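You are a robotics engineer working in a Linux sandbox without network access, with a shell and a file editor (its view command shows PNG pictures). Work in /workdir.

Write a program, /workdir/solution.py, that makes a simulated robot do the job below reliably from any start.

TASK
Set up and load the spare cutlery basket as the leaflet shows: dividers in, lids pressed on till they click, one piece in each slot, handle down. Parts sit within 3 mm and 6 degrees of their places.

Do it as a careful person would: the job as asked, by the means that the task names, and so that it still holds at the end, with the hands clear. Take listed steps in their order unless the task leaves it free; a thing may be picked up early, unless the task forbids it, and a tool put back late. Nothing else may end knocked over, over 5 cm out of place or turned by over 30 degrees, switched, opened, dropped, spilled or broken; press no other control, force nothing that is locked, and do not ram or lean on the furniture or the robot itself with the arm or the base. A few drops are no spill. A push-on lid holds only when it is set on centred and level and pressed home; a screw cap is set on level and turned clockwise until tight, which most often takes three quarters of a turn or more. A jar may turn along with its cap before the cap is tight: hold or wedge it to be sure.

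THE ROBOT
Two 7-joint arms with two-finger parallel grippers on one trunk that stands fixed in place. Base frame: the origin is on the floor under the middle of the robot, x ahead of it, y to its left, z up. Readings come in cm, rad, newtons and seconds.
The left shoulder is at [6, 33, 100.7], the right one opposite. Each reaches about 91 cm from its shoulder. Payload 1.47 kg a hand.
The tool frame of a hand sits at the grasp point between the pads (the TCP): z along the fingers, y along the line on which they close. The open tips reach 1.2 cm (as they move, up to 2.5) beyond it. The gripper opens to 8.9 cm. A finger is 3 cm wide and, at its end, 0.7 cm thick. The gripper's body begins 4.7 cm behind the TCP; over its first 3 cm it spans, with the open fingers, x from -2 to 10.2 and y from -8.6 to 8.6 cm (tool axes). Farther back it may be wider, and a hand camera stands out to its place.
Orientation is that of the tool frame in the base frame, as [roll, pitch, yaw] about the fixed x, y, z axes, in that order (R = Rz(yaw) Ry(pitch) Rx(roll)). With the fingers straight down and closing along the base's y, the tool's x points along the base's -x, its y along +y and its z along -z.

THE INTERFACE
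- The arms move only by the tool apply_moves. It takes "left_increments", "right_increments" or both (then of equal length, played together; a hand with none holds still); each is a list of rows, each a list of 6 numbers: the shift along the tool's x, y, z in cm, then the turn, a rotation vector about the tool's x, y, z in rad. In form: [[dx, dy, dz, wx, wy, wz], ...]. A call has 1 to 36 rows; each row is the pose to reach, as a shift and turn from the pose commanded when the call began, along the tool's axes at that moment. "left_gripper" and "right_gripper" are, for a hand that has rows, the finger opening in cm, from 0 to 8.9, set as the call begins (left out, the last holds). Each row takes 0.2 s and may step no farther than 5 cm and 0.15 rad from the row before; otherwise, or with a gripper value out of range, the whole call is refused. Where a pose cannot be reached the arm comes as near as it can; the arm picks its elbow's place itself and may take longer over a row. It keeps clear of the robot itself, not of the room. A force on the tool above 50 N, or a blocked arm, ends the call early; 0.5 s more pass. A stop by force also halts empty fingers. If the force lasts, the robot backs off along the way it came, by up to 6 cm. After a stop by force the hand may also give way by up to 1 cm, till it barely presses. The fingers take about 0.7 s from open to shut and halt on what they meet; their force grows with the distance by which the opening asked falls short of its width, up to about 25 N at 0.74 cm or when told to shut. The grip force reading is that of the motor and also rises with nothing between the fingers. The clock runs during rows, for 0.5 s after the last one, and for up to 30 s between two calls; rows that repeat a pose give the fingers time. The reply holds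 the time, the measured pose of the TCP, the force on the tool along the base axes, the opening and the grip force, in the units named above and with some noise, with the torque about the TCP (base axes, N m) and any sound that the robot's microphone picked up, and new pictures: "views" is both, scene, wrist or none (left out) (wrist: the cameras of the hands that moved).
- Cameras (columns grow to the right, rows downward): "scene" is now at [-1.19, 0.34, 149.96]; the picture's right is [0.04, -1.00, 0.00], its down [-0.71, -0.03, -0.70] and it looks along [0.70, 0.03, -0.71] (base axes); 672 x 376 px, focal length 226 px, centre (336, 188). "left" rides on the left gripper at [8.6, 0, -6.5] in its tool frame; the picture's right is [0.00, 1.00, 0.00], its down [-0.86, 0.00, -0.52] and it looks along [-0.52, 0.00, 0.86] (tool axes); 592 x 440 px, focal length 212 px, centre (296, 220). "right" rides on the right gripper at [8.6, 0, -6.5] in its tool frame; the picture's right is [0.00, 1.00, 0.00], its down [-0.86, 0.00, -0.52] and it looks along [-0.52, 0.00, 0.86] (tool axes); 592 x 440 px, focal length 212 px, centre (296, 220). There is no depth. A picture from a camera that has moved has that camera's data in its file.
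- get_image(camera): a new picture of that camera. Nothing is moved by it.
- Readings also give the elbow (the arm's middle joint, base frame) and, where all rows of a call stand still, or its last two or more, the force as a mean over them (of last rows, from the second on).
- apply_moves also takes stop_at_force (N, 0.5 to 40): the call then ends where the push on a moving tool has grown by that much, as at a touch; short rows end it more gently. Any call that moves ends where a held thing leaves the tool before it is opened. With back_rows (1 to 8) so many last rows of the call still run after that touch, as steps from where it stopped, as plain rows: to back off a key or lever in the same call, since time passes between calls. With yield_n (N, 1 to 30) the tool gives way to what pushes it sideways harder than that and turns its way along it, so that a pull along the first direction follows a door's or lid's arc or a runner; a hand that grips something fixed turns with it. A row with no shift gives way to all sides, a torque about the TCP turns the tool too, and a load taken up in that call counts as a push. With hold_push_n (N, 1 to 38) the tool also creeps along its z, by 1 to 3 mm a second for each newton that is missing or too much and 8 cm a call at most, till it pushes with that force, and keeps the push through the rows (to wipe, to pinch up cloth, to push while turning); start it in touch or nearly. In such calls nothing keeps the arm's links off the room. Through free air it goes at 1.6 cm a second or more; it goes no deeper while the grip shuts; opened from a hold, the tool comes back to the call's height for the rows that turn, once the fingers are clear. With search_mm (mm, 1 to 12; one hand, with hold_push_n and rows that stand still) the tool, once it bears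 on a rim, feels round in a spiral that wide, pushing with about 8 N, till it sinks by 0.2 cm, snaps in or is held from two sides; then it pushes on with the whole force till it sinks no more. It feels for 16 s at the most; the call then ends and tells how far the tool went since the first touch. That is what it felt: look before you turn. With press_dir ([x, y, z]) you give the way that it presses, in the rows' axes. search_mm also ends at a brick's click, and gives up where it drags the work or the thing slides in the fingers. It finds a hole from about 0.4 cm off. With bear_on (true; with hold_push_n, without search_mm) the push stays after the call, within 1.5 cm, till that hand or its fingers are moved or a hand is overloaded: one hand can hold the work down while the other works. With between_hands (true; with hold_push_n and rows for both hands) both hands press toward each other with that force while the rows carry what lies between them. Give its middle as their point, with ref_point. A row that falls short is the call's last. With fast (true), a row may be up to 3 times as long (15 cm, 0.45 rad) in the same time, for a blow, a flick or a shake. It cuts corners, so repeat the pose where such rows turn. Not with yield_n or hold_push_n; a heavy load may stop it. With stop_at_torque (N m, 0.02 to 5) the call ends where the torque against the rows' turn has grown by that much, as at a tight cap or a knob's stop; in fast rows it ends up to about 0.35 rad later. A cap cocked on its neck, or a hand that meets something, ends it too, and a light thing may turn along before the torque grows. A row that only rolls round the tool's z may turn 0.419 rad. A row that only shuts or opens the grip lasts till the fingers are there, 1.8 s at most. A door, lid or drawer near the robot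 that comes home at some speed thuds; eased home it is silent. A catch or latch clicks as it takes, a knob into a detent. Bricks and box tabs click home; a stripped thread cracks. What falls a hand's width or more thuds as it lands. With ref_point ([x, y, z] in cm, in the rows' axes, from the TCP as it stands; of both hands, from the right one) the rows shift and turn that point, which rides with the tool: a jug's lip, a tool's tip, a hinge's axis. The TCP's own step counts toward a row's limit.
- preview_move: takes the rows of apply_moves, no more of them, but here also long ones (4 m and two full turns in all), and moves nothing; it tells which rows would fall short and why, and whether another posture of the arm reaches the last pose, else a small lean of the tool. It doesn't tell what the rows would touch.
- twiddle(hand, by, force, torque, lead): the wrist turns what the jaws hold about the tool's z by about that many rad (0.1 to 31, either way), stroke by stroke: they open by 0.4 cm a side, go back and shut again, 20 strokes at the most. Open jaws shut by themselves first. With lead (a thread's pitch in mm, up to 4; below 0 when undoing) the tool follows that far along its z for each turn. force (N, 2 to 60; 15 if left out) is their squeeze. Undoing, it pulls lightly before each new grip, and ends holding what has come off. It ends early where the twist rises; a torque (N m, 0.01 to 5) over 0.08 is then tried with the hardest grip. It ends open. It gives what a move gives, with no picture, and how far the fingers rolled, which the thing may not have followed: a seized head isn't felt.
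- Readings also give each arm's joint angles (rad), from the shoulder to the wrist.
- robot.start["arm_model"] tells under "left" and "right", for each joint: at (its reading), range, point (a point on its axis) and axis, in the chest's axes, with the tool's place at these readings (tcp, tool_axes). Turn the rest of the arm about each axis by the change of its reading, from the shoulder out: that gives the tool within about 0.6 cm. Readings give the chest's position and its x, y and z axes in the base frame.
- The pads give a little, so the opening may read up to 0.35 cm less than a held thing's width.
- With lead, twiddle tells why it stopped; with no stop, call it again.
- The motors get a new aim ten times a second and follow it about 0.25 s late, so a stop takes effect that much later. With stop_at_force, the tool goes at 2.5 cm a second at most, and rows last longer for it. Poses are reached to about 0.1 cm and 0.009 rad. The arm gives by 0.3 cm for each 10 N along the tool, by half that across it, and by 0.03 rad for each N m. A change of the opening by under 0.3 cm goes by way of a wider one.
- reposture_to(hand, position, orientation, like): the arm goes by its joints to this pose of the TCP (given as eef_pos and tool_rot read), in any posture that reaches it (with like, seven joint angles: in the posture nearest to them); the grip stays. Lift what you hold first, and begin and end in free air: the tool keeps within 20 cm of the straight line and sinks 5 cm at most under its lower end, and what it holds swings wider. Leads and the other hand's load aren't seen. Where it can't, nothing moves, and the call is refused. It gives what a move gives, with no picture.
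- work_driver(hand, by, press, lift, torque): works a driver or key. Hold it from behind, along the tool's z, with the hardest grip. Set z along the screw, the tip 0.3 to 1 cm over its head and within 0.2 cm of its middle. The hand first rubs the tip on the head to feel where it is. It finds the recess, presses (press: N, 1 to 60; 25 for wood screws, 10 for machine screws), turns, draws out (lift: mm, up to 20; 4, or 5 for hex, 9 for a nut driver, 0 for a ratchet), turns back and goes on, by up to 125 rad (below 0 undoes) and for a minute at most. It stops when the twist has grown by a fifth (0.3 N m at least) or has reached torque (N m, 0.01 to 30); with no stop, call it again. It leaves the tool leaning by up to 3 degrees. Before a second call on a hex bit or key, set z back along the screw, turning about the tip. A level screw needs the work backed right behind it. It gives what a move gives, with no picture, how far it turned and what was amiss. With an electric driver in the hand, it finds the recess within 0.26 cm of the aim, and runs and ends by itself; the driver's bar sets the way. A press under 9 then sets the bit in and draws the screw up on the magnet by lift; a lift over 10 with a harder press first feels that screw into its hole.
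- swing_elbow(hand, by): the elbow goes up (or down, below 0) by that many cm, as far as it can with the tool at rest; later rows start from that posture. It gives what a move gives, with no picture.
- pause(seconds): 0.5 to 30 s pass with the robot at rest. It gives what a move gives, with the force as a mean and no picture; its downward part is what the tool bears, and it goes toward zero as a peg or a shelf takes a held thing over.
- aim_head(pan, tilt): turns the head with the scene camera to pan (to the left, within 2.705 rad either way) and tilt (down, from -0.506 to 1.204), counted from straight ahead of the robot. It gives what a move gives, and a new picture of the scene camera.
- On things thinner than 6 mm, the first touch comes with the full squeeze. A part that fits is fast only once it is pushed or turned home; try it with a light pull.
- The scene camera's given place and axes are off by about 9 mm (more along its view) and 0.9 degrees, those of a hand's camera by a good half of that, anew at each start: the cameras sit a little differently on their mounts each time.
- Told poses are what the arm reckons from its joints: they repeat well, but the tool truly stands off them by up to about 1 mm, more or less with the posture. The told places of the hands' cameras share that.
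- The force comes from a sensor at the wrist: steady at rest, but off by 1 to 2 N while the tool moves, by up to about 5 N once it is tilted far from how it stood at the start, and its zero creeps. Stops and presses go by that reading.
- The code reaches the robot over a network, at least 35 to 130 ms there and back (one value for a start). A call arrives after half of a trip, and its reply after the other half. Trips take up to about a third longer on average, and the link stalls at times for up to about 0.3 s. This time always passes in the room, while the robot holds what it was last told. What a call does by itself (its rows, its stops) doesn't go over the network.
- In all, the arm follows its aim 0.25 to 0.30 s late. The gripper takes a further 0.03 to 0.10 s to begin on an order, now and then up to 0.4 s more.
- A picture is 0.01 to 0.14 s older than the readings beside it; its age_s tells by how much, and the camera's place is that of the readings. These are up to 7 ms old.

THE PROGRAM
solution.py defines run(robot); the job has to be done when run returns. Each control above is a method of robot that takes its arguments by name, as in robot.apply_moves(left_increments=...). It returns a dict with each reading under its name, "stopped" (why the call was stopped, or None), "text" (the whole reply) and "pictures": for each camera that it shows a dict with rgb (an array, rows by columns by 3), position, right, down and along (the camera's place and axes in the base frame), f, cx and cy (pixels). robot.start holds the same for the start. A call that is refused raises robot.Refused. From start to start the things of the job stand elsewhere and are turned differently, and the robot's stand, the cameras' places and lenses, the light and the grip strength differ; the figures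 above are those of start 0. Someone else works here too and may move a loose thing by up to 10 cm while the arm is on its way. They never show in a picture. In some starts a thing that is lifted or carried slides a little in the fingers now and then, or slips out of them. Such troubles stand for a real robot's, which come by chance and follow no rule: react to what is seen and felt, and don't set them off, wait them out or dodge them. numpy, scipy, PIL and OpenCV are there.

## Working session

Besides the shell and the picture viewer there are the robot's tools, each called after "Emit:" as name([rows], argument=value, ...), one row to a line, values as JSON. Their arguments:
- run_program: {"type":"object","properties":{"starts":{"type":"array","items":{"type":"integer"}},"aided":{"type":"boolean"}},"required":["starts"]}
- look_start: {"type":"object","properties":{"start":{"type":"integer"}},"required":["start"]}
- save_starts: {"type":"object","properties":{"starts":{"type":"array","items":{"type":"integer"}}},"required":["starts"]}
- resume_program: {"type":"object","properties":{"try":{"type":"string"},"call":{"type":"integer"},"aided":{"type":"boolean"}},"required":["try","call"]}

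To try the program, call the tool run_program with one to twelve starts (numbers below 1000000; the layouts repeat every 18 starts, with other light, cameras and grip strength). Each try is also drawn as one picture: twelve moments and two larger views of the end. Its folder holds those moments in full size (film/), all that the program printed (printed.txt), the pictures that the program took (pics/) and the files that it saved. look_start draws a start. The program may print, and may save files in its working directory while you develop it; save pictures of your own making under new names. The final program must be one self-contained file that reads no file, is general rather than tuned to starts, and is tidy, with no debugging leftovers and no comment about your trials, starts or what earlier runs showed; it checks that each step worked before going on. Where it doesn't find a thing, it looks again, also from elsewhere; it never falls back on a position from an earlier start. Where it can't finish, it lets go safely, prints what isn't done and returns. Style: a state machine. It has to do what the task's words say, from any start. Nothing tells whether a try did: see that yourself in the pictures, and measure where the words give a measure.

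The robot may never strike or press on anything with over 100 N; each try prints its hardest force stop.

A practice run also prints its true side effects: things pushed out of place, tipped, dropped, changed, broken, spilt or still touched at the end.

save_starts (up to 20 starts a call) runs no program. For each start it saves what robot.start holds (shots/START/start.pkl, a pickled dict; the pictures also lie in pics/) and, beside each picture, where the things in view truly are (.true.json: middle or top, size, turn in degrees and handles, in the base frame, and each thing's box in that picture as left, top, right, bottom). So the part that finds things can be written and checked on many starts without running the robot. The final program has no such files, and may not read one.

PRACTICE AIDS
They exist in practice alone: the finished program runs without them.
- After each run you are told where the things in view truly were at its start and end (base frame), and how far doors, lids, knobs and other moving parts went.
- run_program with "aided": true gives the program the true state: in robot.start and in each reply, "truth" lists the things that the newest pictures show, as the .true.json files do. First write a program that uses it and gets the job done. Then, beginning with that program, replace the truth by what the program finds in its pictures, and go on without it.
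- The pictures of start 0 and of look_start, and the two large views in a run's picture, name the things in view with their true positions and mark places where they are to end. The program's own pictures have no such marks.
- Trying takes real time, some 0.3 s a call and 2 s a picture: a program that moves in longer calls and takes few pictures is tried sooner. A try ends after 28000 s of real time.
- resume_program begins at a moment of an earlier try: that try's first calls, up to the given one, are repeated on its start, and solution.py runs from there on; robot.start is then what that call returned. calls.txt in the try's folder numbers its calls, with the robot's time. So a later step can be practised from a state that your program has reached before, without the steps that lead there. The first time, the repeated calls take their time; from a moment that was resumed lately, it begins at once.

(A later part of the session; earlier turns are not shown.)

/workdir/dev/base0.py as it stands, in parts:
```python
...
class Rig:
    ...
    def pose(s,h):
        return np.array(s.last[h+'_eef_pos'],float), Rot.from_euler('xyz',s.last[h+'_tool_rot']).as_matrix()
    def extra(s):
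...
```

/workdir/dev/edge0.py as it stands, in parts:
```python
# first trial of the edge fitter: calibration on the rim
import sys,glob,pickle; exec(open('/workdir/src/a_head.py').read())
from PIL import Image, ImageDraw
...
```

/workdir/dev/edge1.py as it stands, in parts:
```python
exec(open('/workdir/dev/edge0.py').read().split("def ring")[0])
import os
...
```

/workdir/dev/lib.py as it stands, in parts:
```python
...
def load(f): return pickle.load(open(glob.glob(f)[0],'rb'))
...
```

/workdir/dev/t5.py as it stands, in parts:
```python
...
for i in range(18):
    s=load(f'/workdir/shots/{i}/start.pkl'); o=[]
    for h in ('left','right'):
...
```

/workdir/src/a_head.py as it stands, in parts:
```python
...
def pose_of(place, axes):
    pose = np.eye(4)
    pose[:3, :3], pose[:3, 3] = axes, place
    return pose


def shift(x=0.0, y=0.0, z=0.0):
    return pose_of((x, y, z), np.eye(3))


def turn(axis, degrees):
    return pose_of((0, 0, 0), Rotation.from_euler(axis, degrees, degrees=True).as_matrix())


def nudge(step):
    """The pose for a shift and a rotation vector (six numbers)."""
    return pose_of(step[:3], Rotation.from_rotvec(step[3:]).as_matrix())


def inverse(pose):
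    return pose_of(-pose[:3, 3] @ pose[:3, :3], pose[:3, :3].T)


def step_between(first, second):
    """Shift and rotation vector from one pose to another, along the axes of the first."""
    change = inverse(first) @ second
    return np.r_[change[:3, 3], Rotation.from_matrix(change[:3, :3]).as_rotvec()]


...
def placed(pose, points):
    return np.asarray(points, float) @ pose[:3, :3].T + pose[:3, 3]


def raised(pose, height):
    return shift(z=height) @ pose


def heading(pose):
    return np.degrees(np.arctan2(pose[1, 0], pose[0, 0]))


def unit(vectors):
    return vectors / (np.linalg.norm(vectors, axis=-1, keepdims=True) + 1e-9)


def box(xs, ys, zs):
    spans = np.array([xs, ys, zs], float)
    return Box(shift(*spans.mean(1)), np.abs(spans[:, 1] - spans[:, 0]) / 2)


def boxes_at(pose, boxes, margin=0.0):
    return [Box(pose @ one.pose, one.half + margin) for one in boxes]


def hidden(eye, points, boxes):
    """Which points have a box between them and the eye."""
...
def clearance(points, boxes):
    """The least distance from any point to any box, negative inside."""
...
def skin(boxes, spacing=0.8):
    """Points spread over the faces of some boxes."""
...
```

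View /workdir/tmp/a.png

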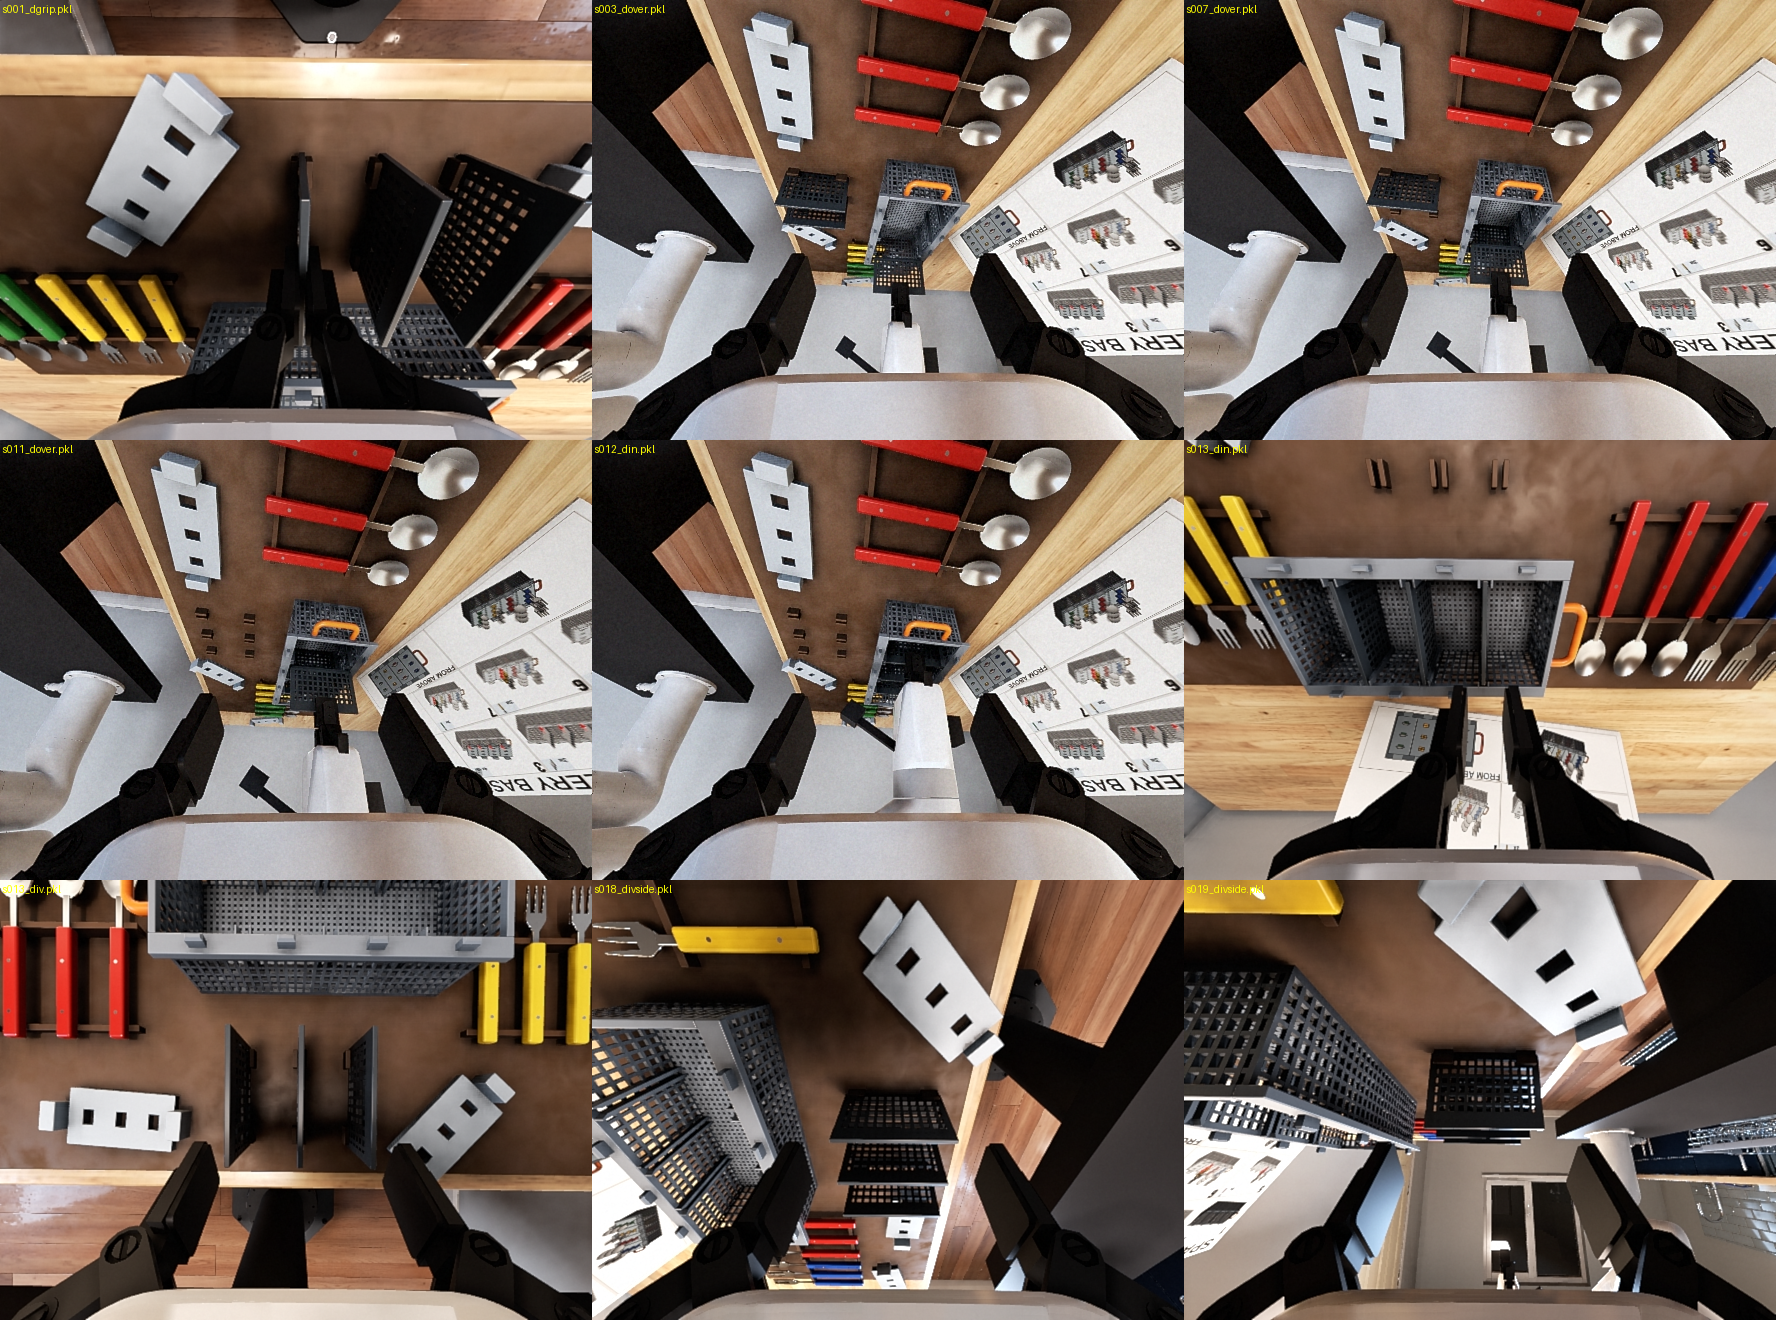

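```bash
cd /workdir && grep -h -A1 -B1 '^grip' runs/006_start6/printed.txt | cut -c1-200 | head -12; grep -h 'T ' runs/006_start6/printed.txt | head -9; grep -h -E 'T |heard' runs/007_start6/printed.txt | cut -c1-260 | head -30; python3 - <<'E'
import pickle,numpy as np
s=pickle.load(open('/workdir/shots/6/start.pkl','rb'))
print({k:v for k,v in s['arm_model']['left'].items() if k not in('at','range','point','axis')}); print(s['chest position'],s['chest axes'])
import json
T=json.load(open('/workdir/shots/6/pics/000_right.true.json')); print(T if isinstance(T,dict) else T[:16])
E
```

```text
r -> [ 43.  -10.7  82.6] err [-0.06  0.03 -0.05] [-0.1  0.  -0. ] F [0.0, -0.3, 0.4] w 0.41 q [0.3, 0.1, 0.2, 2.4, -0.0, 0.7, -2.6] t 15.2
grip 17.8
r -> [ 43.  -10.7  93. ] err [ 0.    0.01 -0.01] [ 0. -0. -0.] F [0.3, -0.4, -0.2] w 0.41 q [0.3, -0.1, 0.2, 2.2, 0.0, 1.0, -2.6] t 17.0
--
r -> [43.  -5.5 82.6] err [-0.09 -0.01 -0.06] [ 0. -0. -0.] F [0.2, -0.1, 0.6] w 0.41 q [0.4, 0.2, 0.3, 2.3, -0.1, 0.7, -2.4] t 32.2
grip 17.5
r -> [43.  -5.5 93. ] err [-0.11 -0.04 -0.05] [-0.1  0.  -0. ] F [0.2, -0.4, 0.1] w 0.41 q [0.3, 0.0, 0.3, 2.1, -0.0, 1.0, -2.5] t 34.0
--
r -> [43.  -0.3 82.6] err [ 0.02 -0.04 -0.02] [-0.1  0.  -0. ] F [-0.3, -0.1, 0.2] w 0.41 q [0.4, 0.3, 0.3, 2.1, -0.1, 0.7, -2.3] t 48.8
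grip 17.9
r -> [43.  -0.3 93. ] err [ 0.05 -0.04 -0.04] [-0.1  0.  -0. ] F [-0.3, -0.4, 0.1] w 0.41 q [0.4, 0.1, 0.3, 2.0, -0.1, 1.0, -2.4] t 50.6
--
   T basket divider [43.0, -0.3, 78.4] -90.0 0 [74.8, 82.1]
   T basket divider [43.0, -5.5, 78.4] -90.0 0 [74.8, 82.1]
   T basket divider [59.3, -13.3, 78.8] -90.0 0 [75.2, 82.5]
   T basket divider [43.0, -0.3, 78.4] -90.0 0 [74.8, 82.1]
   T basket divider [59.3, -7.4, 78.8] -90.0 0 [75.2, 82.5]
   T basket divider [59.3, -13.4, 78.8] -90.0 0 [75.2, 82.5]
   T basket divider [59.1, -1.5, 78.8] -90.0 0 [75.2, 82.5]
   T basket divider [59.3, -7.5, 78.8] -90.0 0 [75.2, 82.5]
   T basket divider [59.3, -13.5, 78.8] -90.0 0 [75.2, 82.5]
   T slotted lid [42.8, 36.3, 75.9] 12.0 0 [74.8, 77.0]
   T slotted lid [42.8, 36.3, 75.9] 12.0 0 [74.8, 77.0]
   T slotted lid [42.8, 36.3, 75.9] 12.0 0 [74.8, 77.0]
r -> [ 59.34 -10.4   85.11] err [0.05 0.   0.81] [ 0.  -0.5 -0.1] F [-3.5, -2.5, 11.8] w 0.0 q [0.4, 0.3, 0.1, 2.1, -0.4, 0.4, 0.7] t 99.4 heard: snap
   T slotted lid [42.8, 36.3, 75.9] 12.0 0 [74.8, 77.0]
   T basket divider [59.5, -4.9, 79.3] -96.0 5 [75.7, 83.0]
   T basket divider [59.0, -10.8, 79.8] -96.0 5 [76.1, 83.4]
   T basket divider [58.4, -16.8, 80.2] -96.0 5 [76.6, 83.9]
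   T slotted lid [42.8, 36.3, 75.9] 12.0 0 [74.8, 77.0]
   T slotted lid [42.8, 36.3, 75.9] 12.0 0 [74.8, 77.0]
   T slotted lid [42.8, 36.3, 75.9] 12.0 0 [74.8, 77.0]
   T slotted lid [42.8, 36.3, 75.9] 12.0 0 [74.8, 77.0]
   T basket divider [59.5, -4.9, 79.2] -96.0 4 [75.5, 82.9]
   T basket divider [59.1, -10.8, 79.5] -96.0 3 [75.9, 83.2]
   T basket divider [58.4, -16.8, 79.9] -96.0 3 [76.2, 83.5]
   T slotted lid [59.3, 1.5, 85.8] 90.0 0 [84.6, 86.9]
   T slotted lid [59.3, 1.5, 84.7] 90.0 0 [83.6, 85.9]
   T slotted lid [59.4, 2.8, 83.4] 84.0 18 [81.4, 85.3]
   T slotted lid [59.5, 2.8, 83.4] 84.0 18 [81.4, 85.3]
   T basket divider [59.6, -4.9, 79.2] -96.0 4 [75.5, 82.9]
   T basket divider [59.1, -10.9, 79.5] -96.0 3 [75.9, 83.2]
   T basket divider [58.4, -16.8, 79.9] -96.0 3 [76.2, 83.5]
{'slides': [False, False, False, False, False, False, False], 'tcp': [41.66, 20.13, 7.16], 'tool_axes': [[-1.0, 0.0002, -0.0005], [0.0002, 1.0, -0.0002], [0.0005, -0.0002, -1.0]]}
[-0.02, 0.01, 100.7] [[1.0, 0.0004, 0.0], [-0.0004, 1.0, 0.0], [0.0, 0.0, 1.0]]
{'time_s': 0.0, 'things': [{'name': 'basket divider', 'centre': [43.0, -0.3, 78.4], 'size': [0.4, 10.2, 7.3], 'yaw': -90.0, 'tilt': 0, 'foot_top_z': [74.8, 82.1], 'box': [397, 118, 446, 204]}, {'name': 'basket divider', 'centre': [43.0, -5.5, 78.4], 'size': [0.4, 10.2, 7.3], 'yaw': -90.0, 'tilt': 0, 'foot_top_z': [74.8, 82.1], 'box': [366, 118, 401, 204]}, {'name': 'basket divider', 'centre': [43.0, -10.7, 78.4], 'size': [0.4, 10.2, 7.3], 'yaw': -90.0, 'tilt': 0, 'foot_top_z': [74.8, 82.1], 'box': [334, 118, 355, 203]}, {'name': 'dinner fork', 'centre': [58.3, 36.0, 76.2], 'size': [2.5, 0.9, 19.6], 'yaw': -90.0, 'tilt': 90, 'foot_top_z': [75.8, 76.7], 'box': [539, 216, 592, 277]}, {'name': 'dinner fork', 'centre': [58.3,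 31.6, 76.2], 'size': [2.5, 0.9, 19.6], 'yaw': -90.0, 'tilt': 90, 'foot_top_z': [75.8, 76.7], 'box': [519, 191, 592, 276]}, {'name': 'dinner fork', 'centre': [58.3, 27.2, 76.2], 'size': [2.5, 0.9, 19.6], 'yaw': -90.0, 'tilt': 90, 'foot_top_z': [75.8, 76.7], 'box': [498, 191, 572, 276]}, {'name': 'soup spoon', 'centre': [58.0, 22.4, 76.1], 'size': [3.6, 1.2, 19.0], 'yaw': -90.0, 'tilt': 90, 'foot_top_z': [75.5, 76.7], 'box': [478, 190, 542, 274]}, {'name': 'soup spoon', 'centre': [58.0, 17.3, 76.1], 'size': [3.6, 1.2, 19.0], 'yaw': -90.0, 'tilt': 90, 'foot_top_z': [75.5, 76.7], 'box': [454, 190, 511, 274]}, {'name': 'soup spoon', 'centre': [58.0, 12.2, 76.1], 'size': [3.6, 1.2, 19.0], 'yaw': -90.0, 'tilt': 90, 'foot_top_z': [75.5, 76.7], 'box': [429, 190, 480, 273]}, {'name': 'cake fork', 'centre': [56.1, -23.8, 76.2], 'size': [1.9, 0.9, 15.2], 'yaw': -90.0, 'tilt': 90, 'foot_top_z': [75.8, 76.7], 'box': [252, 188, 267, 258]}, {'name': 'cake fork', 'centre': [56.1, -28.2, 76.2], 'size': [1.9, 0.9, 15.2], 'yaw': -90.0, 'tilt': 90, 'foot_top_z': [75.8, 76.7], 'box': [225, 188, 246, 258]}, {'name': 'cake fork', 'centre': [56.1, -32.6, 76.2], 'size': [1.9, 0.9, 15.2], 'yaw': -90.0, 'tilt': 90, 'foot_top_z': [75.8, 76.7], 'box': [198, 187, 224, 258]}, {'name': 'coffee spoon', 'centre': [55.9, -37.1, 76.2], 'size': [2.5, 1.0, 14.8], 'yaw': -90.0, 'tilt': 90, 'foot_top_z': [75.7, 76.7], 'box': [171, 187, 201, 256]}, {'name': 'coffee spoon', 'centre': [55.9, -41.5, 76.2], 'size': [2.5, 1.0, 14.8], 'yaw': -90.0, 'tilt': 90, 'foot_top_z': [75.7, 76.7], 'box': [144, 187, 179, 256]}, {'name': 'coffee spoon', 'centre': [55.9, -45.9, 76.2], 'size': [2.5, 1.0, 14.8], 'yaw': -90.0, 'tilt': 90, 'foot_top_z': [75.7, 76.7], 'box': [117, 187, 157, 256]}, {'name': 'slotted lid', 'centre': [42.8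, 36.3, 75.9], 'size': [5.7, 13.4, 2.2], 'yaw': 12.0, 'tilt': 0, 'foot_top_z': [74.8, 77.0], 'box': [587, 162, 592, 173]}]}
```

```bash
cd /workdir && cat > src/b_model.py <<'E'
# ---------------------------------------------------------------- the parts and the hand

MAT_Z, MAT_THICKNESS = 74.8, 0.8

# Points on the edges of a part, each with the edge's direction, the way out of the part and the
# depth of the side wall below it.
Edges = namedtuple("Edges", "points along out wall")


def joined(parts):
    return Edges(*(np.concatenate(column) for column in zip(*parts)))


def edge(start, end, out, count, wall=0.0):
    start, end = np.array(start, float), np.array(end, float)
    points = start + (np.arange(count)[:, None] + 0.5) / count * (end - start)
    return Edges(points, np.tile(unit(end - start), (count, 1)),
                 np.tile(np.array(out, float), (count, 1)), np.full(count, wall))


def rectangle(x, half_x, half_y, z, counts, wall, hole=False):
    """The edges of a level face or hole, short of its corners."""
    way, long_x, long_y = -1 if hole else 1, half_x - 0.12, half_y - 0.12
    sides = []
    for side in (1, -1):
        at_x, at_y = x + side * half_x, side * half_y
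        sides.append(edge((x - long_x, at_y, z), (x + long_x, at_y, z), (0, way * side, 0), counts[0], wall))
        sides.append(edge((at_x, -long_y, z), (at_x, long_y, z), (way * side, 0, 0), counts[1], wall))
    return joined(sides)


def outline(solid, rounding, eye):
    """The silhouette of a box with rounded edges, as seen from the eye."""
    core, sides = solid.half - rounding, []
    for axis in range(3):
        across = [other for other in range(3) if other != axis]
        for signs in ((1, 1), (1, -1), (-1, 1), (-1, -1)):
            corner = np.zeros(3)
            corner[across] = signs
            middle, along = solid.pose[:3, 3] + corner * core, np.eye(3)[axis]
            out = unit(np.cross(along, middle - eye))
            out = out if out @ corner > 0 else -out
            if (out * corner)[across].min() >= 0:
                middle, half = middle + rounding * out, along * (core[axis] - 0.08)
                sides.append(edge(middle - half, middle + half, out, 24 if core[axis] > 2 else 9))
    return joined(sides)


def within(x, y, half_x, half_y):
    return (np.abs(x) <= half_x) & (np.abs(y) <= half_y)


def finger_tip(opening):
    """How far the fingers end beyond the TCP; they swing on links."""
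    return np.sqrt(5.5 ** 2 - (opening / 2 - 0.9) ** 2) - 3.0


def hand_boxes(opening):
    """Body, camera, fingers and links, in the tool frame."""
    tip, gap = finger_tip(opening), opening / 2
    knuckle_y, knuckle_z = 5.1 + 1.05 * gap - 0.06 * gap ** 2, -4.0 - 0.3 * gap - 0.075 * gap ** 2
    boxes = [box((-2.3, 2.7), (-5.1, 5.1), (-17, -4.8)), box((-5.5, -2.3), (-1.8, 1.8), (-12.3, -8)),
             box((7.2, 10.6), (-2.2, 2.2), (-10, -6.6)), box((2.7, 7.2), (-0.8, 0.8), (-12.5, -9))]
    for side in (1, -1):
        boxes += [box((-1.5, 1.5), (side * gap, side * (gap + 0.7)), (tip - 1.2, tip)),
                  box((-1.5, 1.5), (side * gap, side * (gap + 1.4)), (tip - 4.9, tip - 1.2)),
                  box((-1.3, 1.3), (side * gap, side * (gap + 2.9)), (tip - 7.2, tip - 4.9)),
                  box((-0.7, 0.7), (side * (gap + 2), side * knuckle_y), (knuckle_z - 2, knuckle_z + 0.65))]
    return boxes


def hand_over(x, z, lean, depth=2.45):
    """A tool pose whose axis runs down through (x, 0, z), depth beyond the TCP.

    The fingers close along y and point toward +x by lean degrees; the camera is on the +x side.
    """
    return shift(x, 0, z) @ turn("y", -lean) @ turn("x", 180) @ shift(z=-depth)


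def corner_drop(lean):
    """How far a leaning finger's lower corner lies below the middle of its tip."""
    return 1.5 * abs(np.sin(np.radians(lean)))


# A way to hold a part: the tool's pose in the part's frame, and how much less it is liked.
Grip = namedtuple("Grip", "tool dislike")

# Each kind of part below tells its colour (tint), its solid boxes, the edges to look for from an
# eye, and the grips that suit it where it lies.  A grey part's pattern is 1 on its pale top face,
# which lies at the height top, and -1 on what is darker beside it.


class Basket:
    """Its frame lies under its middle, with x away from the robot and y toward its handle."""

    name, tint = "basket", "grey"
    floor, top = 0.4, 7.9
    bays, grooves = (9.0, 3.0, -3.0, -9.0), (6.0, 0.0, -6.0)
    body = [box((-6.55, 6.55), (-12.47, 12.47), (0, top)), box((-3.1, 3.1), (12.47, 14.9), (6.0, 7.4))]

    def __init__(self):
        self.boxes = [box((side * 5.75, side * 6.25), (y - 0.6, y + 0.6), (self.top, self.top + 0.7))
                      for side in (1, -1) for y in self.bays]
        ledge, end = self.top, self.top - 0.23
        self.rim = joined([one for side in (1, -1) for one in (
            edge((side * 6.55, -12.2, ledge), (side * 6.55, 12.2, ledge), (side, 0, 0), 60, 0.5),
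            edge((side * 5.17, -11.7, ledge), (side * 5.17, 11.7, ledge), (-side, 0, 0), 50, 7.0),
            edge((-4.9, side * 12.47, end), (4.9, side * 12.47, end), (0, side, 0), 30, 0.8),
            edge((-4.9, side * 11.97, end), (4.9, side * 11.97, end), (0, -side, 0), 20, 7.0))])

    def edges(self, eye):
        return self.rim

    def pattern(self, x, y):
        rim = within(x, y, 6.4, 12.3) & ~within(x, y, 5.3, 11.8)
        return 1.0 * rim - (within(x, y, 7.9, 13.6) & ~within(x, y, 6.8, 12.7))


class Divider:
    """Its frame lies under its middle, with x along it."""

    name, tint = "divider", "grey"
    top, width, opening = 7.3, 0.4, 2.4
    boxes = [box((-5.1, 5.1), (-0.2, 0.2), (0, top))]
    holder = [box((side * 3.0, side * 5.2), (-0.7, 0.7), (0, 1.5)) for side in (1, -1)]

    def edges(self, eye):
        return rectangle(0, 5.1, 0.2, self.top, (24, 8), self.top)

    def pattern(self, x, y):
        return 1.0 * within(x, y, 5.0, 0.14) - (within(x, y, 6.2, 0.75) & ~within(x, y, 5.3, 0.35))

    def grips(self, pose):
        return [Grip(hand_over(x, self.top - 2.3, lean), dislike)
                for x, lean, dislike in ((0.0, 15, 0.0), (-1.0, 28, 0.4))]


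class Lid:
    """Its frame lies under its middle, with x along it; a block stands at each end."""

    name, tint = "lid", "grey"
    top, width, opening = 0.8, 2.8, 4.4
    slots = (3.25, 0.0, -3.25)
    boxes = [box((-5.25, 5.25), (-2.85, 2.85), (0, top)),
             box((5.25, 6.7), (-1.4, 1.4), (0, 2.2)), box((-6.7, -5.25), (-1.4, 1.4), (0, 2.2))]
    holder = []

    def edges(self, eye):
        return joined([rectangle(0, 5.25, 2.85, self.top, (22, 16), self.top)]
                      + [rectangle(x, 0.575, 0.825, self.top, (4, 6), self.top, hole=True) for x in self.slots]
                      + [rectangle(x, 0.725, 1.4, 2.2, (3, 5), 2.2) for x in (5.97, -5.97)])

    def pattern(self, x, y):
        from_slot = np.min([np.abs(x - slot) for slot in self.slots], 0)
        plate = within(x, y, 5.1, 2.65) & ~within(from_slot, y, 0.7, 0.95)
        beside = within(x, y, 5.0, 4.0) & (np.abs(y) > 3.4)
        return 1.0 * plate - (beside | within(from_slot, y, 0.45, 0.7))

    def grips(self, pose):
        return [Grip(hand_over(-6.5, z, lean), dislike)
                for z, lean, dislike in ((1.3, 20, 0.0), (1.25, 30, 0.4), (1.3, 8, 0.5))]


class Piece:
    """A kind of cutlery.  Its frame lies at the handle's end, x toward the head, z out of the hollow.

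    The head is widest at head_at, and bulges below the handle by bulge.
    """

    width, opening, half_thickness, on_rails = 1.35, 2.8, 0.45, 1.4

    def __init__(self, name, tint, length, handle, head_width, head_at, bulge):
        self.name, self.tint, self.length, self.handle = name, tint, length, handle
        self.head_width, self.head_at = head_width, head_at
        thick, half = self.half_thickness, head_width / 2
        tip = 0.65 * half if bulge else half
        self.boxes = [box((0, handle), (-self.width / 2, self.width / 2), (-thick, thick)),
                      box((handle, length - 1.0), (-half, half), (-thick - bulge, thick)),
                      box((length - 1.0, length), (-tip, tip), (-thick, thick))]
        self.holder = [box((x - 0.3, x + 0.3), (-2.7, 2.7), (-self.on_rails, -thick)) for x in (1.3, handle + 0.7)]

    def edges(self, eye):
        return outline(self.boxes[0], 0.15, eye)

    def grips(self, pose):
        """By the handle, with the camera toward the head or away from it, just clear of the mat."""
        lowest = np.clip(MAT_Z + 0.15 - placed(pose, (4, 0, 0))[2], -0.95, -0.3)
        return [Grip(shift(x) @ turn("z", way) @ hand_over(0, lowest + corner_drop(lean), lean), dislike)
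                for x, way, lean, dislike in ((3.8, 0, 28, 0.0), (4.0, 180, 0, 0.3), (4.0, 180, -15, 0.6))]

    def head_grip(self):
        """Across the head, leaning so that the piece can be stood on its handle from above."""
        return turn("z", 180) @ hand_over(-self.head_at, 0, 55, depth=1.0)


BASKET, DIVIDER, LID = Basket(), Divider(), Lid()

# One kind for each bay, from the basket's handle on.
PIECES = (Piece("dinner fork", "blue", 19.6, 10.5, 2.5, 17.9, 0.0),
          Piece("soup spoon", "red", 19.0, 10.5, 3.6, 16.3, 0.3),
          Piece("cake fork", "yellow", 15.2, 9.6, 1.9, 14.0, 0.0),
          Piece("coffee spoon", "green", 14.8, 9.6, 2.5, 12.7, 0.1))

# The leaflet's steps in their order; place is in the basket's frame.  Each bay is filled from the back.
Step = namedtuple("Step", "label kind place")
STEPS = ([Step(f"divider {index + 1}", DIVIDER, shift(0, y, BASKET.floor)) for index, y in enumerate(BASKET.grooves)]
         + [Step(f"lid {index + 1}", LID, shift(0, y, BASKET.top)) for index, y in enumerate(BASKET.bays)]
         + [Step(f"{piece.name} {index + 1}", piece, shift(x, y, BASKET.floor) @ turn("y", -90))
            for piece, y in zip(PIECES, BASKET.bays) for index, x in enumerate(LID.slots)])


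E
cat > src/c_vision.py <<'E'
# ---------------------------------------------------------------- seeing

# Weights of red, green and blue that bring a colour out against the brown mat and the wood.
TINTS = {"grey": (-0.5, 0, 1), "blue": (-0.5, 0, 0.5), "red": (0.45, -1, 0.55), "yellow": (-0.45, 1, -0.55),
         "green": (-0.45, 1, -0.55), "orange": (0.5, 0, -0.5)}
# The middle and half width of a colour's hues (degrees), and its least saturation.
HUES = {"blue": (224, 26, 0.30), "red": (-3, 15, 0.28), "yellow": (54, 13, 0.52), "green": (122, 44, 0.20)}

# A part's pose, and the share of its edges in view that the picture bears out.
Fit = namedtuple("Fit", "pose share")


class View:
    """A picture of a hand camera, with the camera's and the tool's pose."""

    def __init__(self, picture, tool, opening, correction):
        axes = np.array([picture["right"], picture["down"], picture["along"]], float).T
        self.told = pose_of(picture["position"], Rotation.from_matrix(axes).as_matrix())
        self.camera, self.tool = self.told @ correction, tool
        self.focal, self.centre = picture["f"], np.array([picture["cx"], picture["cy"]]) - 0.5
        rgb = np.asarray(picture["rgb"], np.float32)
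        self.rgb = cv2.GaussianBlur(rgb, (0, 0), 0.7)
        self.sharp = cv2.cvtColor(self.rgb, cv2.COLOR_RGB2YCrCb)
        self.hand = boxes_at(tool, [one for one in hand_boxes(opening) if one.pose[0, 3] < 2], 0.15)

    def project(self, points, camera=None):
        local = placed(inverse(self.camera if camera is None else camera), points)
        return local[..., :2] / np.maximum(local[..., 2:], 0.01) * self.focal + self.centre

    def on_level(self, pixels, z):
        """Where the rays through some pixels meet the level z."""
        rays = np.c_[(pixels - self.centre) / self.focal, np.ones(len(pixels))] @ self.camera[:3, :3].T
        return self.camera[:3, 3] + rays * (z - self.camera[2, 3]) / np.minimum(rays[:, 2:], -1e-3)

    def shows(self, points, boxes=(), camera=None):
        """Which points are in the picture, with neither the hand nor these boxes before them."""
        camera = self.camera if camera is None else camera
        pixels = self.project(points, camera)
        inside = (pixels > 3).all(1) & (pixels < np.array(self.rgb.shape[1::-1]) - 4).all(1)
        return inside & ~hidden(camera[:3, 3], points, self.hand + list(boxes))

    def tint(self, name):
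        return self.rgb @ np.array(TINTS[name], np.float32)

    def tint_at(self, name, points):
        return sample(self.tint(name), self.project(points)[None])[0]

    def coloured(self, name):
        """The pixels that have a handle's colour."""
        middle, width, least = HUES[name]
        red, green, blue = cv2.split(self.rgb)
        hue = np.degrees(np.arctan2(3 ** 0.5 * (green - blue), 2 * red - green - blue))
        saturation = np.ptp(self.rgb, axis=2) / (self.rgb.max(2) + 10)
        amount = self.tint(name) * ((np.abs((hue - middle + 180) % 360 - 180) < width) & (saturation > least))
        return amount > np.maximum(0.35 * cv2.dilate(amount, np.ones((9, 9))), 11)


def sample(image, pixels):
    pixels = pixels.astype(np.float32)
    return cv2.remap(image, pixels[..., 0], pixels[..., 1], cv2.INTER_CUBIC, borderMode=cv2.BORDER_REPLICATE)


def drops_across(image, pixels, normals, reach):
    """Offsets along each normal, in quarter pixels, and by how much the image falls there."""
    offsets = np.arange(-reach - 0.5, reach + 0.51, 0.25)
    line = pixels[:, None] + offsets[:, None] * normals[:, None]
    sideways = (normals[:, ::-1] * (0.7, -0.7))[:, None]
    profile = (sample(image, line - sideways) + sample(image, line) + sample(image, line + sideways)) / 3
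    return offsets[2:-2], profile[:, :-4] - profile[:, 4:]


def lock_on(image, pixels, normals, reach):
    """Offsets along the normals for the shift, turn and scale that best lay the edges on the image."""
    offsets, drops = drops_across(image, pixels, normals, 2 * reach)
    drops = np.clip(cv2.GaussianBlur(drops, (0, 0), sigmaX=3, sigmaY=0.01), -4, 12)
    arms = pixels - pixels.mean(0)
    arms /= np.sqrt((arms ** 2).sum(1).mean())
    effects = np.c_[normals, (arms[:, ::-1] * (1, -1) * normals).sum(1), (arms * normals).sum(1)]
    best, size = np.zeros(4), reach
    for count in (2 * int(reach / 1.5) + 1, 7):
        wide, narrow = np.linspace(-size, size, count), np.linspace(-size, size, 7) * (0.4 if size > 2 else 1)
        tries = best + np.stack(np.meshgrid(wide, wide, narrow, narrow), -1).reshape(-1, 4)
        columns = np.clip(np.rint((tries @ effects.T - offsets[0]) * 4).astype(int), 0, len(offsets) - 1)
        scores = drops[np.arange(len(pixels)), columns].mean(1) - 0.02 * np.linalg.norm(tries, axis=1)
        best, size = tries[scores.argmax()], 1.5
    return effects @ best


def match_edges(view, camera, pose, kind, screens, reach):
    """Look for a part's edges in a picture: widely by its colour, or closely by sharp contrast.

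    Gives the points found (part's frame), their pixels and normals, and how many were looked for.
    """
    edges = kind.edges(placed(inverse(pose), camera[:3, 3]))

    def seen(points):
        return view.project(placed(pose, points), camera)

    pixels = seen(edges.points)
    normals = unit(seen(edges.points + 0.01 * edges.along) - pixels)[:, ::-1] * (1, -1)
    normals *= np.sign(((seen(edges.points + 0.01 * edges.out) - pixels) * normals).sum(1))[:, None]
    beside = placed(pose, edges.points + 0.08 * edges.out + (0, 0, 0.03))
    own = boxes_at(pose, kind.boxes) if kind.tint == "grey" else []
    usable = view.shows(beside, list(screens) + own, camera)
    wall = ((seen(edges.points - edges.wall[:, None] * (0, 0, 1)) - pixels) * normals).sum(1)
    if reach < 2:
        usable &= (wall < 0.4) | (wall > 2.5)
    points, pixels, normals = edges.points[usable], pixels[usable], normals[usable]
    if len(points) < 12:
        return points[:0], pixels[:0], normals[:0], len(edges.points)
    if reach < 2:
        offsets, drops = drops_across(view.sharp, pixels, normals, reach)
        strength, least = np.linalg.norm(drops, axis=2), 4.0
    else:
        tint = view.tint(kind.tint)
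        pixels = pixels + normals * lock_on(tint, pixels, normals, reach)[:, None]
        offsets, strength = drops_across(tint, pixels, normals, 2.0)
        least = 2.5
    peak = strength[:, 1:-1].argmax(1) + 1
    before, top, after = (strength[np.arange(len(peak)), peak + step] for step in (-1, 0, 1))
    found = (top >= before) & (top >= after) & (top > least)
    offset = offsets[peak] + 0.125 * (before - after) / np.minimum(before - 2 * top + after, -1e-6)
    return points[found], (pixels + normals * offset[:, None])[found], normals[found], len(points)


def fit_edges(views, arrange, kind, spread, screens, reach):
    """Find the numbers for which a part's edges lie on those in the pictures.

    arrange(view, numbers) gives the camera's and the part's pose; spread is how far each number may
    lie from zero.  Gives the numbers and, for each view, the share of the edge points that agree.
    """
    scaled = np.zeros(len(spread))
    for radius in (reach, 3.0, 1.6, 1.3):
        matches = [match_edges(view, *arrange(view, scaled * spread), kind, screens, radius) for view in views]
        weight = 0.04 * np.sqrt(sum(len(match[0]) for match in matches) / len(views) + 1)

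        def misses(values):
            gaps = []
            for view, (points, pixels, normals, _) in zip(views, matches):
                camera, pose = arrange(view, values * spread)
                gaps.append(((view.project(placed(pose, points), camera) - pixels) * normals).sum(1))
            return gaps

        def softened(values):
            gaps = np.concatenate(misses(values))
            return np.r_[gaps / (1 + (gaps / 0.4) ** 2) ** 0.25, weight * values]

        scaled = least_squares(softened, scaled, max_nfev=25).x
    shares = [(np.abs(gaps) < 0.9).sum() / match[3] for gaps, match in zip(misses(scaled), matches)]
    return scaled * spread, shares


def in_radians(spread):
    return np.r_[spread[:3], np.radians(spread[3:])]


def refine(views, pose, kind, spread, screens=(), reach=8.0, pivot=np.eye(4)):
    """Fit a part's pose to pictures; spread is in cm and degrees, along the pivot's axes in the part.

    Every camera but the first may stand a little off its place.
    """
    def arrange(view, numbers):
        offsets = np.r_[0, 0, 0, numbers[6:]].reshape(-1, 3)
        return view.camera @ shift(*offsets[views.index(view)]), pose @ pivot @ nudge(numbers) @ inverse(pivot)

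    spread = np.r_[in_radians(spread), [0.1] * 3 * (len(views) - 1)]
    numbers, shares = fit_edges(views, arrange, kind, spread, screens, reach)
    return Fit(arrange(views[0], numbers)[1], shares[0])


def calibrate(views, basket):
    """How a camera truly sits on its mount, and the basket's pose, from several views of the rim."""
    def arrange(view, numbers):
        return view.told @ nudge(numbers), basket @ nudge(numbers[6:])

    spread = np.r_[in_radians((0.5, 0.5, 0.5, 0.8, 0.8, 0.8)), in_radians((1, 1, 0.02, 0.01, 0.01, 2))]
    numbers, shares = fit_edges(views, arrange, BASKET, spread, (), 12.0)
    return nudge(numbers), Fit(arrange(views[0], numbers)[1], min(shares))


def scan(view, kind, centre, size, headings):
    """Where a grey part's pattern lies in a stretch of the table, as (likeness, pose), best first."""
    cell = 0.15 if kind is DIVIDER else 0.25
    xs, ys = (middle + np.arange(-half, half, cell) for middle, half in zip(centre, size))
    points = np.stack([*np.meshgrid(xs, ys, indexing="ij"), np.full((len(xs), len(ys)), MAT_Z + kind.top)], -1)
    coarse = points[::3, ::3]
    open_to_view = view.shows(coarse.reshape(-1, 3)).reshape(coarse.shape[:2]).astype(np.float32)
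    mask = cv2.resize(open_to_view, points.shape[1::-1], interpolation=cv2.INTER_NEAREST)
    image = sample(view.tint("grey"), view.project(points)) * mask
    across, along = np.meshgrid(*[np.arange(-15, 15.01, cell)] * 2)
    best, best_heading = np.full(image.shape, -1.0), np.zeros(image.shape)

    def summed(picture, kernel):
        return cv2.filter2D(picture, -1, kernel, borderType=cv2.BORDER_CONSTANT)

    for degrees in headings:
        cos, sin = np.cos(np.radians(degrees)), np.sin(np.radians(degrees))
        signs = kind.pattern(cos * along + sin * across, cos * across - sin * along)
        border = int(min(np.argwhere(signs).min(), len(signs) - 1 - np.argwhere(signs).max()))
        signs = signs[border:len(signs) - border, border:len(signs) - border]
        means, spreads, cover = [], 0.0, 1.0
        for kernel in ((signs > 0), (signs < 0)):
            kernel = (kernel / kernel.sum()).astype(np.float32)
            seen = np.maximum(summed(mask, kernel), 1e-3)
            means.append(summed(image, kernel) / seen)
            spreads = spreads + np.maximum(summed(image ** 2, kernel) / seen - means[-1] ** 2, 0)
            cover = np.minimum(cover, seen)
        contrast = means[0] - means[1]
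        likeness = np.where(cover > 0.6, contrast / np.sqrt(contrast ** 2 + 2 * spreads + 100), -1)
        best_heading[likeness > best] = degrees
        best = np.maximum(best, likeness)
    peaks = np.argwhere((best > 0.4) & (best == cv2.dilate(best, np.ones((int(3 / cell) + 1,) * 2))))
    found = [(best[i, j], shift(xs[i], ys[j], MAT_Z) @ turn("z", best_heading[i, j])) for i, j in peaks]
    return sorted(found, key=lambda one: -one[0])


def find_basket(view, centre):
    """The basket's pose, with y toward its orange handle, or None."""
    for likeness, pose in scan(view, BASKET, centre, (30, 45), range(-88, 92, 4))[:3]:
        fit = refine([view], pose, BASKET, (1, 1, 0.7, 1, 1, 3))
        if likeness > 0.55 and fit.share > 0.6:
            both = [levelled(fit.pose, MAT_Z) @ turn("z", way) for way in (0, 180)]
            handle = [(x, y, 6.9) for x in (-1.5, 0, 1.5) for y in np.arange(13.4, 15.3, 0.3)]
            return max(both, key=lambda one: np.percentile(view.tint_at("orange", placed(one, handle)), 80))
    return None


def find_handles(view, piece):
    """Rough poses of the pieces of one kind that lie on the table, by the colour of their handles."""
    z = MAT_Z + piece.on_rails
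    count, labels = cv2.connectedComponents(view.coloured(piece.tint).astype(np.uint8))
    poses = []
    for label in 1 + np.flatnonzero(np.bincount(labels.ravel(), minlength=count)[1:] > 60):
        points = view.on_level(np.argwhere(labels == label)[:, ::-1].astype(float), z)[:, :2]
        along, across = np.linalg.eigh(np.cov(points.T))[1].T[::-1]
        (start, end), (left, right) = (np.percentile(points @ axis, (0.5, 99.5)) for axis in (along, across))
        if 0.8 < (end - start) / piece.handle < 1.2 and 0.7 < right - left < 2.6:
            middle = along * (start + end) / 2 + across * (left + right) / 2
            poses.append(shift(*middle, z) @ turn("z", np.degrees(np.arctan2(along[1], along[0])))
                         @ shift(-piece.handle / 2))
    return poses


def head_likeness(view, piece, pose):
    """How much greyer the place of the head is than the table just beside it."""
    def greyness(across):
        lengths = np.linspace(piece.handle + 0.4, piece.head_at, 16)
        points = placed(pose, [(x, side * across, 0) for x in lengths for side in (1, -1)])
        red, _, blue = sample(view.rgb, view.project(points)[None])[0].T
        return np.where(view.shows(points), (blue - red) / (blue + red + 20), np.nan)

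    gain = greyness(0.12) - greyness(piece.head_width / 2 + 0.5)
    return np.nanmedian(gain) if np.isfinite(gain).sum() > 8 else 0.04


def find_parts(view, kind, centre, size, basket):
    """The poses of the loose parts of one kind in a stretch of the table, the surest first."""
    screens, fits = boxes_at(basket, BASKET.body), []
    if kind in PIECES:
        for pose in find_handles(view, kind):
            fit = refine([view], pose, kind, (1, 1, 0.6, 2, 3, 5), screens, 5.0, shift(kind.handle / 2))
            both = (fit.pose, fit.pose @ shift(kind.handle) @ turn("z", 180))
            fits.append(Fit(max(both, key=lambda one: head_likeness(view, kind, one)), fit.share))
    else:
        step, least, spread = (6, 0.75, (1, 1, 0.5, 3, 3, 6)) if kind is LID else (3, 0.5, (1, 1, 0.05, 0.1, 0.3, 3))
        for likeness, pose in scan(view, kind, centre, size, range(0, 180, step))[:12]:
            if likeness > least and clearance(placed(pose, [(0, 0, 1)]), screens) > 1:
                fits.append(refine([view], pose, kind, spread, screens, 4.0))
    poses = []
    for pose, share in sorted(fits, key=lambda fit: -fit.share):
        middle = placed(pose, [kind.boxes[0].pose[:3, 3]])
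        taken = [one for other in poses for one in boxes_at(other, kind.boxes)]
        if share > 0.6 and (np.abs(middle[0, :2] - centre) < size).all() and clearance(middle, screens + taken) > 0.5:
            poses.append(pose)
    return poses


E
python3 - <<'E'
s=open('/workdir/src/a_head.py').read()
s=s.replace("return pose_of(step[:3], Rotation.from_rotvec(step[3:]).as_matrix())","return pose_of(step[:3], Rotation.from_rotvec(step[3:6]).as_matrix())")
s=s.replace('''def unit(vectors):''','''def levelled(pose, z):
    """The same place and heading, level at the height z."""
    return shift(*pose[:2, 3], z) @ turn("z", heading(pose))


def unit(vectors):''')
open('/workdir/src/a_head.py','w').write(s.rstrip('\n')+'\n\n\n')
E
cat > src/d_arm.py <<'E'
# ---------------------------------------------------------------- moving

class Trouble(Exception):
    """A step did not go as planned."""


# A part in the fingers: its kind and its pose in the tool frame.
Load = namedtuple("Load", "kind pose")


class Linkage:
    """An arm's joints: where they put the tool, and which angles suit a pose best."""

    # The easy range of each joint, the strain per radian beyond it, and the strain per radian within.
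    EASY = np.array([(-1.4, -0.9, -1.0, 1.15, -1.5, -0.9, -2.5), (1.4, 1.3, 1.0, 2.7, 1.5, 1.8, 2.5)])
    BEYOND = np.array((1.0, 1.0, 1.0, 3.3, 1.0, 2.0, 3.0))
    WITHIN = np.array((0.05, 0.05, 0.45, 0.0, 0.3, 0.05, 0.1))
    SEEDS = np.array([(0, 0.3, 0, 1.7, swivel, bend, roll) for swivel, bend in ((0, 1), (1.3, 0.6), (-1.3, 0.6))
                      for roll in (-2, 0, 2)], float)

    def __init__(self, model, chest):
        self.rest, self.limits = np.array(model["at"]), np.array(model["range"]).T + ((0.12,), (-0.12,))
        self.limits[0, 3] = 0.7
        self.points = placed(chest, model["point"])
        self.axes = unit(np.array(model["axis"])) @ chest[:3, :3].T
        self.tool = chest @ pose_of(model["tcp"], np.transpose(model["tool_axes"]))

    def forward(self, angles):
        """For each row of angles: the tool's pose, and each joint's point and axis."""
        frames, points, axes = np.tile(np.eye(4), (len(angles), 1, 1)), [], []
        for point, axis, change in zip(self.points, self.axes, (angles - self.rest).T):
            points.append(frames[:, :3, :3] @ point + frames[:, :3, 3])
            axes.append(frames[:, :3, :3] @ axis)
            joint = np.tile(np.eye(4), (len(angles), 1, 1))
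            joint[:, :3, :3] = Rotation.from_rotvec(change[:, None] * axis).as_matrix()
            joint[:, :3, 3] = point - joint[:, :3, :3] @ point
            frames = frames @ joint
        return frames @ self.tool, np.stack(points, 1), np.stack(axes, 1)

    def solve(self, goals, angles, ease=(3.0,) * 22):
        """From these angles on, reach each goal, easing the joints on the way; gives angles and strains."""
        for weight in (*ease, *[0.003] * 8):
            tools, points, axes = self.forward(angles)
            twist = Rotation.from_matrix(goals[:, :3, :3] @ tools[:, :3, :3].transpose(0, 2, 1)).as_rotvec()
            miss = np.c_[goals[:, :3, 3] - tools[:, :3, 3], 20 * twist]
            effect = np.concatenate([np.cross(axes, tools[:, None, :3, 3] - points), 20 * axes], 2)
            beyond = angles - np.clip(angles, *self.EASY)
            slope = self.BEYOND ** 2 * beyond + self.WITHIN ** 2 * angles
            stiffness = weight * (self.BEYOND ** 2 * (beyond != 0) + self.WITHIN ** 2) + 1
            step = np.linalg.solve(effect @ effect.transpose(0, 2, 1) + stiffness[:, None] * np.eye(7),
                                   effect @ miss[..., None] - weight * slope[..., None])[..., 0]
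            angles = np.clip(angles + step / np.maximum(np.abs(step).max(1, keepdims=True) / 0.4, 1), *self.limits)
        strains = ((self.BEYOND * beyond) ** 2 + (self.WITHIN * angles) ** 2).sum(1)
        return angles, np.where(np.linalg.norm(miss, axis=1) < 0.15, strains, np.inf)

    def postures(self, goals):
        """For each goal, the angles and strains of the postures that the seeds lead to."""
        angles, strains = self.solve(np.repeat(goals, len(self.SEEDS), 0), np.tile(self.SEEDS, (len(goals), 1)))
        return angles.reshape(len(goals), -1, 7), strains.reshape(len(goals), -1)

    def strains(self, goals):
        """How hard each goal is to reach: about 0 if easy, over 2 if awkward, infinite if out of reach."""
        return self.postures(goals)[1].min(1)


class Link:
    """The robot's controls, and the newest readings."""

    def __init__(self, robot):
        self.robot, self.readings = robot, dict(robot.start)

    def call(self, control, **arguments):
        try:
            reply = getattr(self.robot, control)(**arguments)
        except self.robot.Refused as refusal:
            raise Trouble(f"{control} was refused: {refusal}") from None
        self.readings.update(reply)
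        return reply


class Arm:
    """One arm, with its camera and what it holds."""

    def __init__(self, link, side):
        readings = link.readings
        self.link, self.side, self.sign = link, side, 1 if side == "left" else -1
        self.linkage = Linkage(readings["arm_model"][side],
                               pose_of(readings["chest position"], np.transpose(readings["chest axes"])))
        self.correction, self.load, self.heard = np.eye(4), None, ""

    def reading(self, name):
        return np.array(self.link.readings[f"{self.side}_{name}"], float)

    @property
    def pose(self):
        return pose_of(self.reading("eef_pos"), Rotation.from_euler("xyz", self.reading("tool_rot")).as_matrix())

    @property
    def opening(self):
        return float(self.reading("gripper_width"))

    def load_boxes(self, margin=0.0):
        """What it holds, in the tool frame."""
        return boxes_at(self.load.pose, self.load.kind.boxes, margin) if self.load else []

    def boxes(self):
        """The hand and what it holds, in the base frame."""
        return boxes_at(self.pose, hand_boxes(self.opening) + self.load_boxes())

    def look(self):
        picture = self.link.call("get_image", camera=self.side)["pictures"][self.side]
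        return View(picture, self.pose, self.opening, self.correction)

    def order(self, control, **arguments):
        """Give an order that moves the arm; tells whether a force stopped it."""
        reply = self.link.call(control, **arguments)
        self.heard += reply["text"]
        if "left the tool" in reply["text"] or (self.load and self.opening < 0.15):
            self.load = None
            raise Trouble("the part slipped out of the fingers")
        if "out of reach" in reply["text"]:
            raise Trouble(f"the {self.side} arm fell short")
        if reply["stopped"] and "stop_at_force" not in arguments:
            raise Trouble(f"the {self.side} arm was stopped: {reply['stopped']}")
        return bool(reply["stopped"])

    def move(self, *legs, grip=None, limit=None):
        """Go straight to each (pose, cm per row) in turn; tells whether a touch of limit N ended it."""
        waypoints = [self.pose]
        for goal, pace in legs:
            start, step = waypoints[-1], step_between(waypoints[-1], goal)
            count = int(max(np.linalg.norm(step[:3]) / pace, np.linalg.norm(step[3:]) / 0.1)) + 1
            waypoints += [start @ nudge(step * (index + 1) / count) for index in range(count)]
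        waypoints = waypoints[1:] + waypoints[-1:]
        options = {"stop_at_force": limit} if limit else {}
        if grip is not None:
            options[f"{self.side}_gripper"] = grip
        for first in range(0, len(waypoints), 36):
            options[f"{self.side}_increments"] = [step_between(self.pose, pose).tolist()
                                                  for pose in waypoints[first:first + 36]]
            if self.order("apply_moves", **options):
                return True
        return False

    def open(self, opening):
        self.load = None
        self.move(grip=opening)

    def close(self, load, width):
        """Shut the fingers on a part of this width."""
        self.move(grip=0.0)
        if not max(width - 0.4, 0.2) < self.opening < width + 0.3:
            raise Trouble(f"the fingers did not get hold of the {load.kind.name}")
        self.load = load

    def travel(self, goal, obstacles):
        """Swing by the joints to a pose, rising first and arriving from above as far as need be."""
        ups = [(0, 0), (0, 5), (5, 0), (5, 5), (10, 0), (10, 5), (5, 10), (10, 10), (16, 5), (16, 10), (22, 10), (22, 18)]
        starts = np.array([raised(self.pose, rise) for rise, _ in ups])
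        ends = np.array([raised(goal, fall) for _, fall in ups])
        now = np.tile(self.reading("joint angles"), (len(ups), 1))
        firsts, first_strains = self.linkage.solve(starts, now, ease=(0.003,) * 6)
        choices, strains = self.linkage.postures(np.array([goal]))
        choice = np.argmin(strains[0] + 0.12 * np.abs(choices[0] - now[0]).max(1))
        lasts, last_strains = self.linkage.solve(ends, np.tile(choices[0, choice], (len(ups), 1)), ease=(3.0,) * 4)
        points = skin(hand_boxes(self.opening) + self.load_boxes(), 1.5)

        def room(tools):
            return clearance(np.vstack([placed(tool, points) for tool in tools]), obstacles)

        for index, (rise, fall) in enumerate(ups):
            if np.isinf(last_strains[index]) or (rise and np.isinf(first_strains[index])):
                continue
            swing = self.linkage.forward(np.linspace(firsts[index], lasts[index], 24))[0]
            needed = min(3.0, room(swing[:1]) - 0.2, room(swing[-1:]) - 0.2)
            if needed < 1.0 or room(swing) < needed:
                continue
            if rise:
                self.move((starts[index], 3.5))
            self.order("reposture_to", hand=self.side, position=ends[index][:3, 3].tolist(), like=lasts[index].tolist(),
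                       orientation=Rotation.from_matrix(goal[:3, :3]).as_euler("xyz").tolist())
            if fall:
                self.move((goal, 3.0))
            return
        raise Trouble(f"the {self.side} arm found no free way")


E
cat > dev/lib.py <<'E'
import sys,glob,pickle,os,json,time
sys.path.insert(0,'/workdir/dev')
for f in sorted(glob.glob('/workdir/src/*.py')): exec(compile(open(f).read(),f,'exec'))
from PIL import Image, ImageDraw
np.set_printoptions(suppress=True,linewidth=200,precision=3)
def stack(ims,out,c=1):
    w=max(i.width for i in ims);h=max(i.height for i in ims)
    W=Image.new('RGB',(w*c,h*((len(ims)+c-1)//c)))
    for k,i in enumerate(ims): W.paste(i,((k%c)*w,(k//c)*h))
    W.save(out)
def load(f): return pickle.load(open(glob.glob(f)[0],'rb'))
def tool_of(r,h): return pose_of(r[h+'_eef_pos'],Rotation.from_euler('xyz',r[h+'_tool_rot']).as_matrix())
def old_view(f,corr=np.eye(4)):
    d=load(f); h=d['cam']; return View(d,pose_of(*d[h+'_pose']),d[h+'_w'],corr)
def new_view(f,corr=None):
    d=load(f); v=View(d['picture'],d['tool'],d['opening'],d['correction'] if corr is None else corr); v.d=d; return v
def show(p): return np.round(np.r_[p[:3,3],Rotation.from_matrix(p[:3,:3]).as_euler('xyz',degrees=True)],2)
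def draw(view,items,scale=1,crop=None,label='',screens=()):
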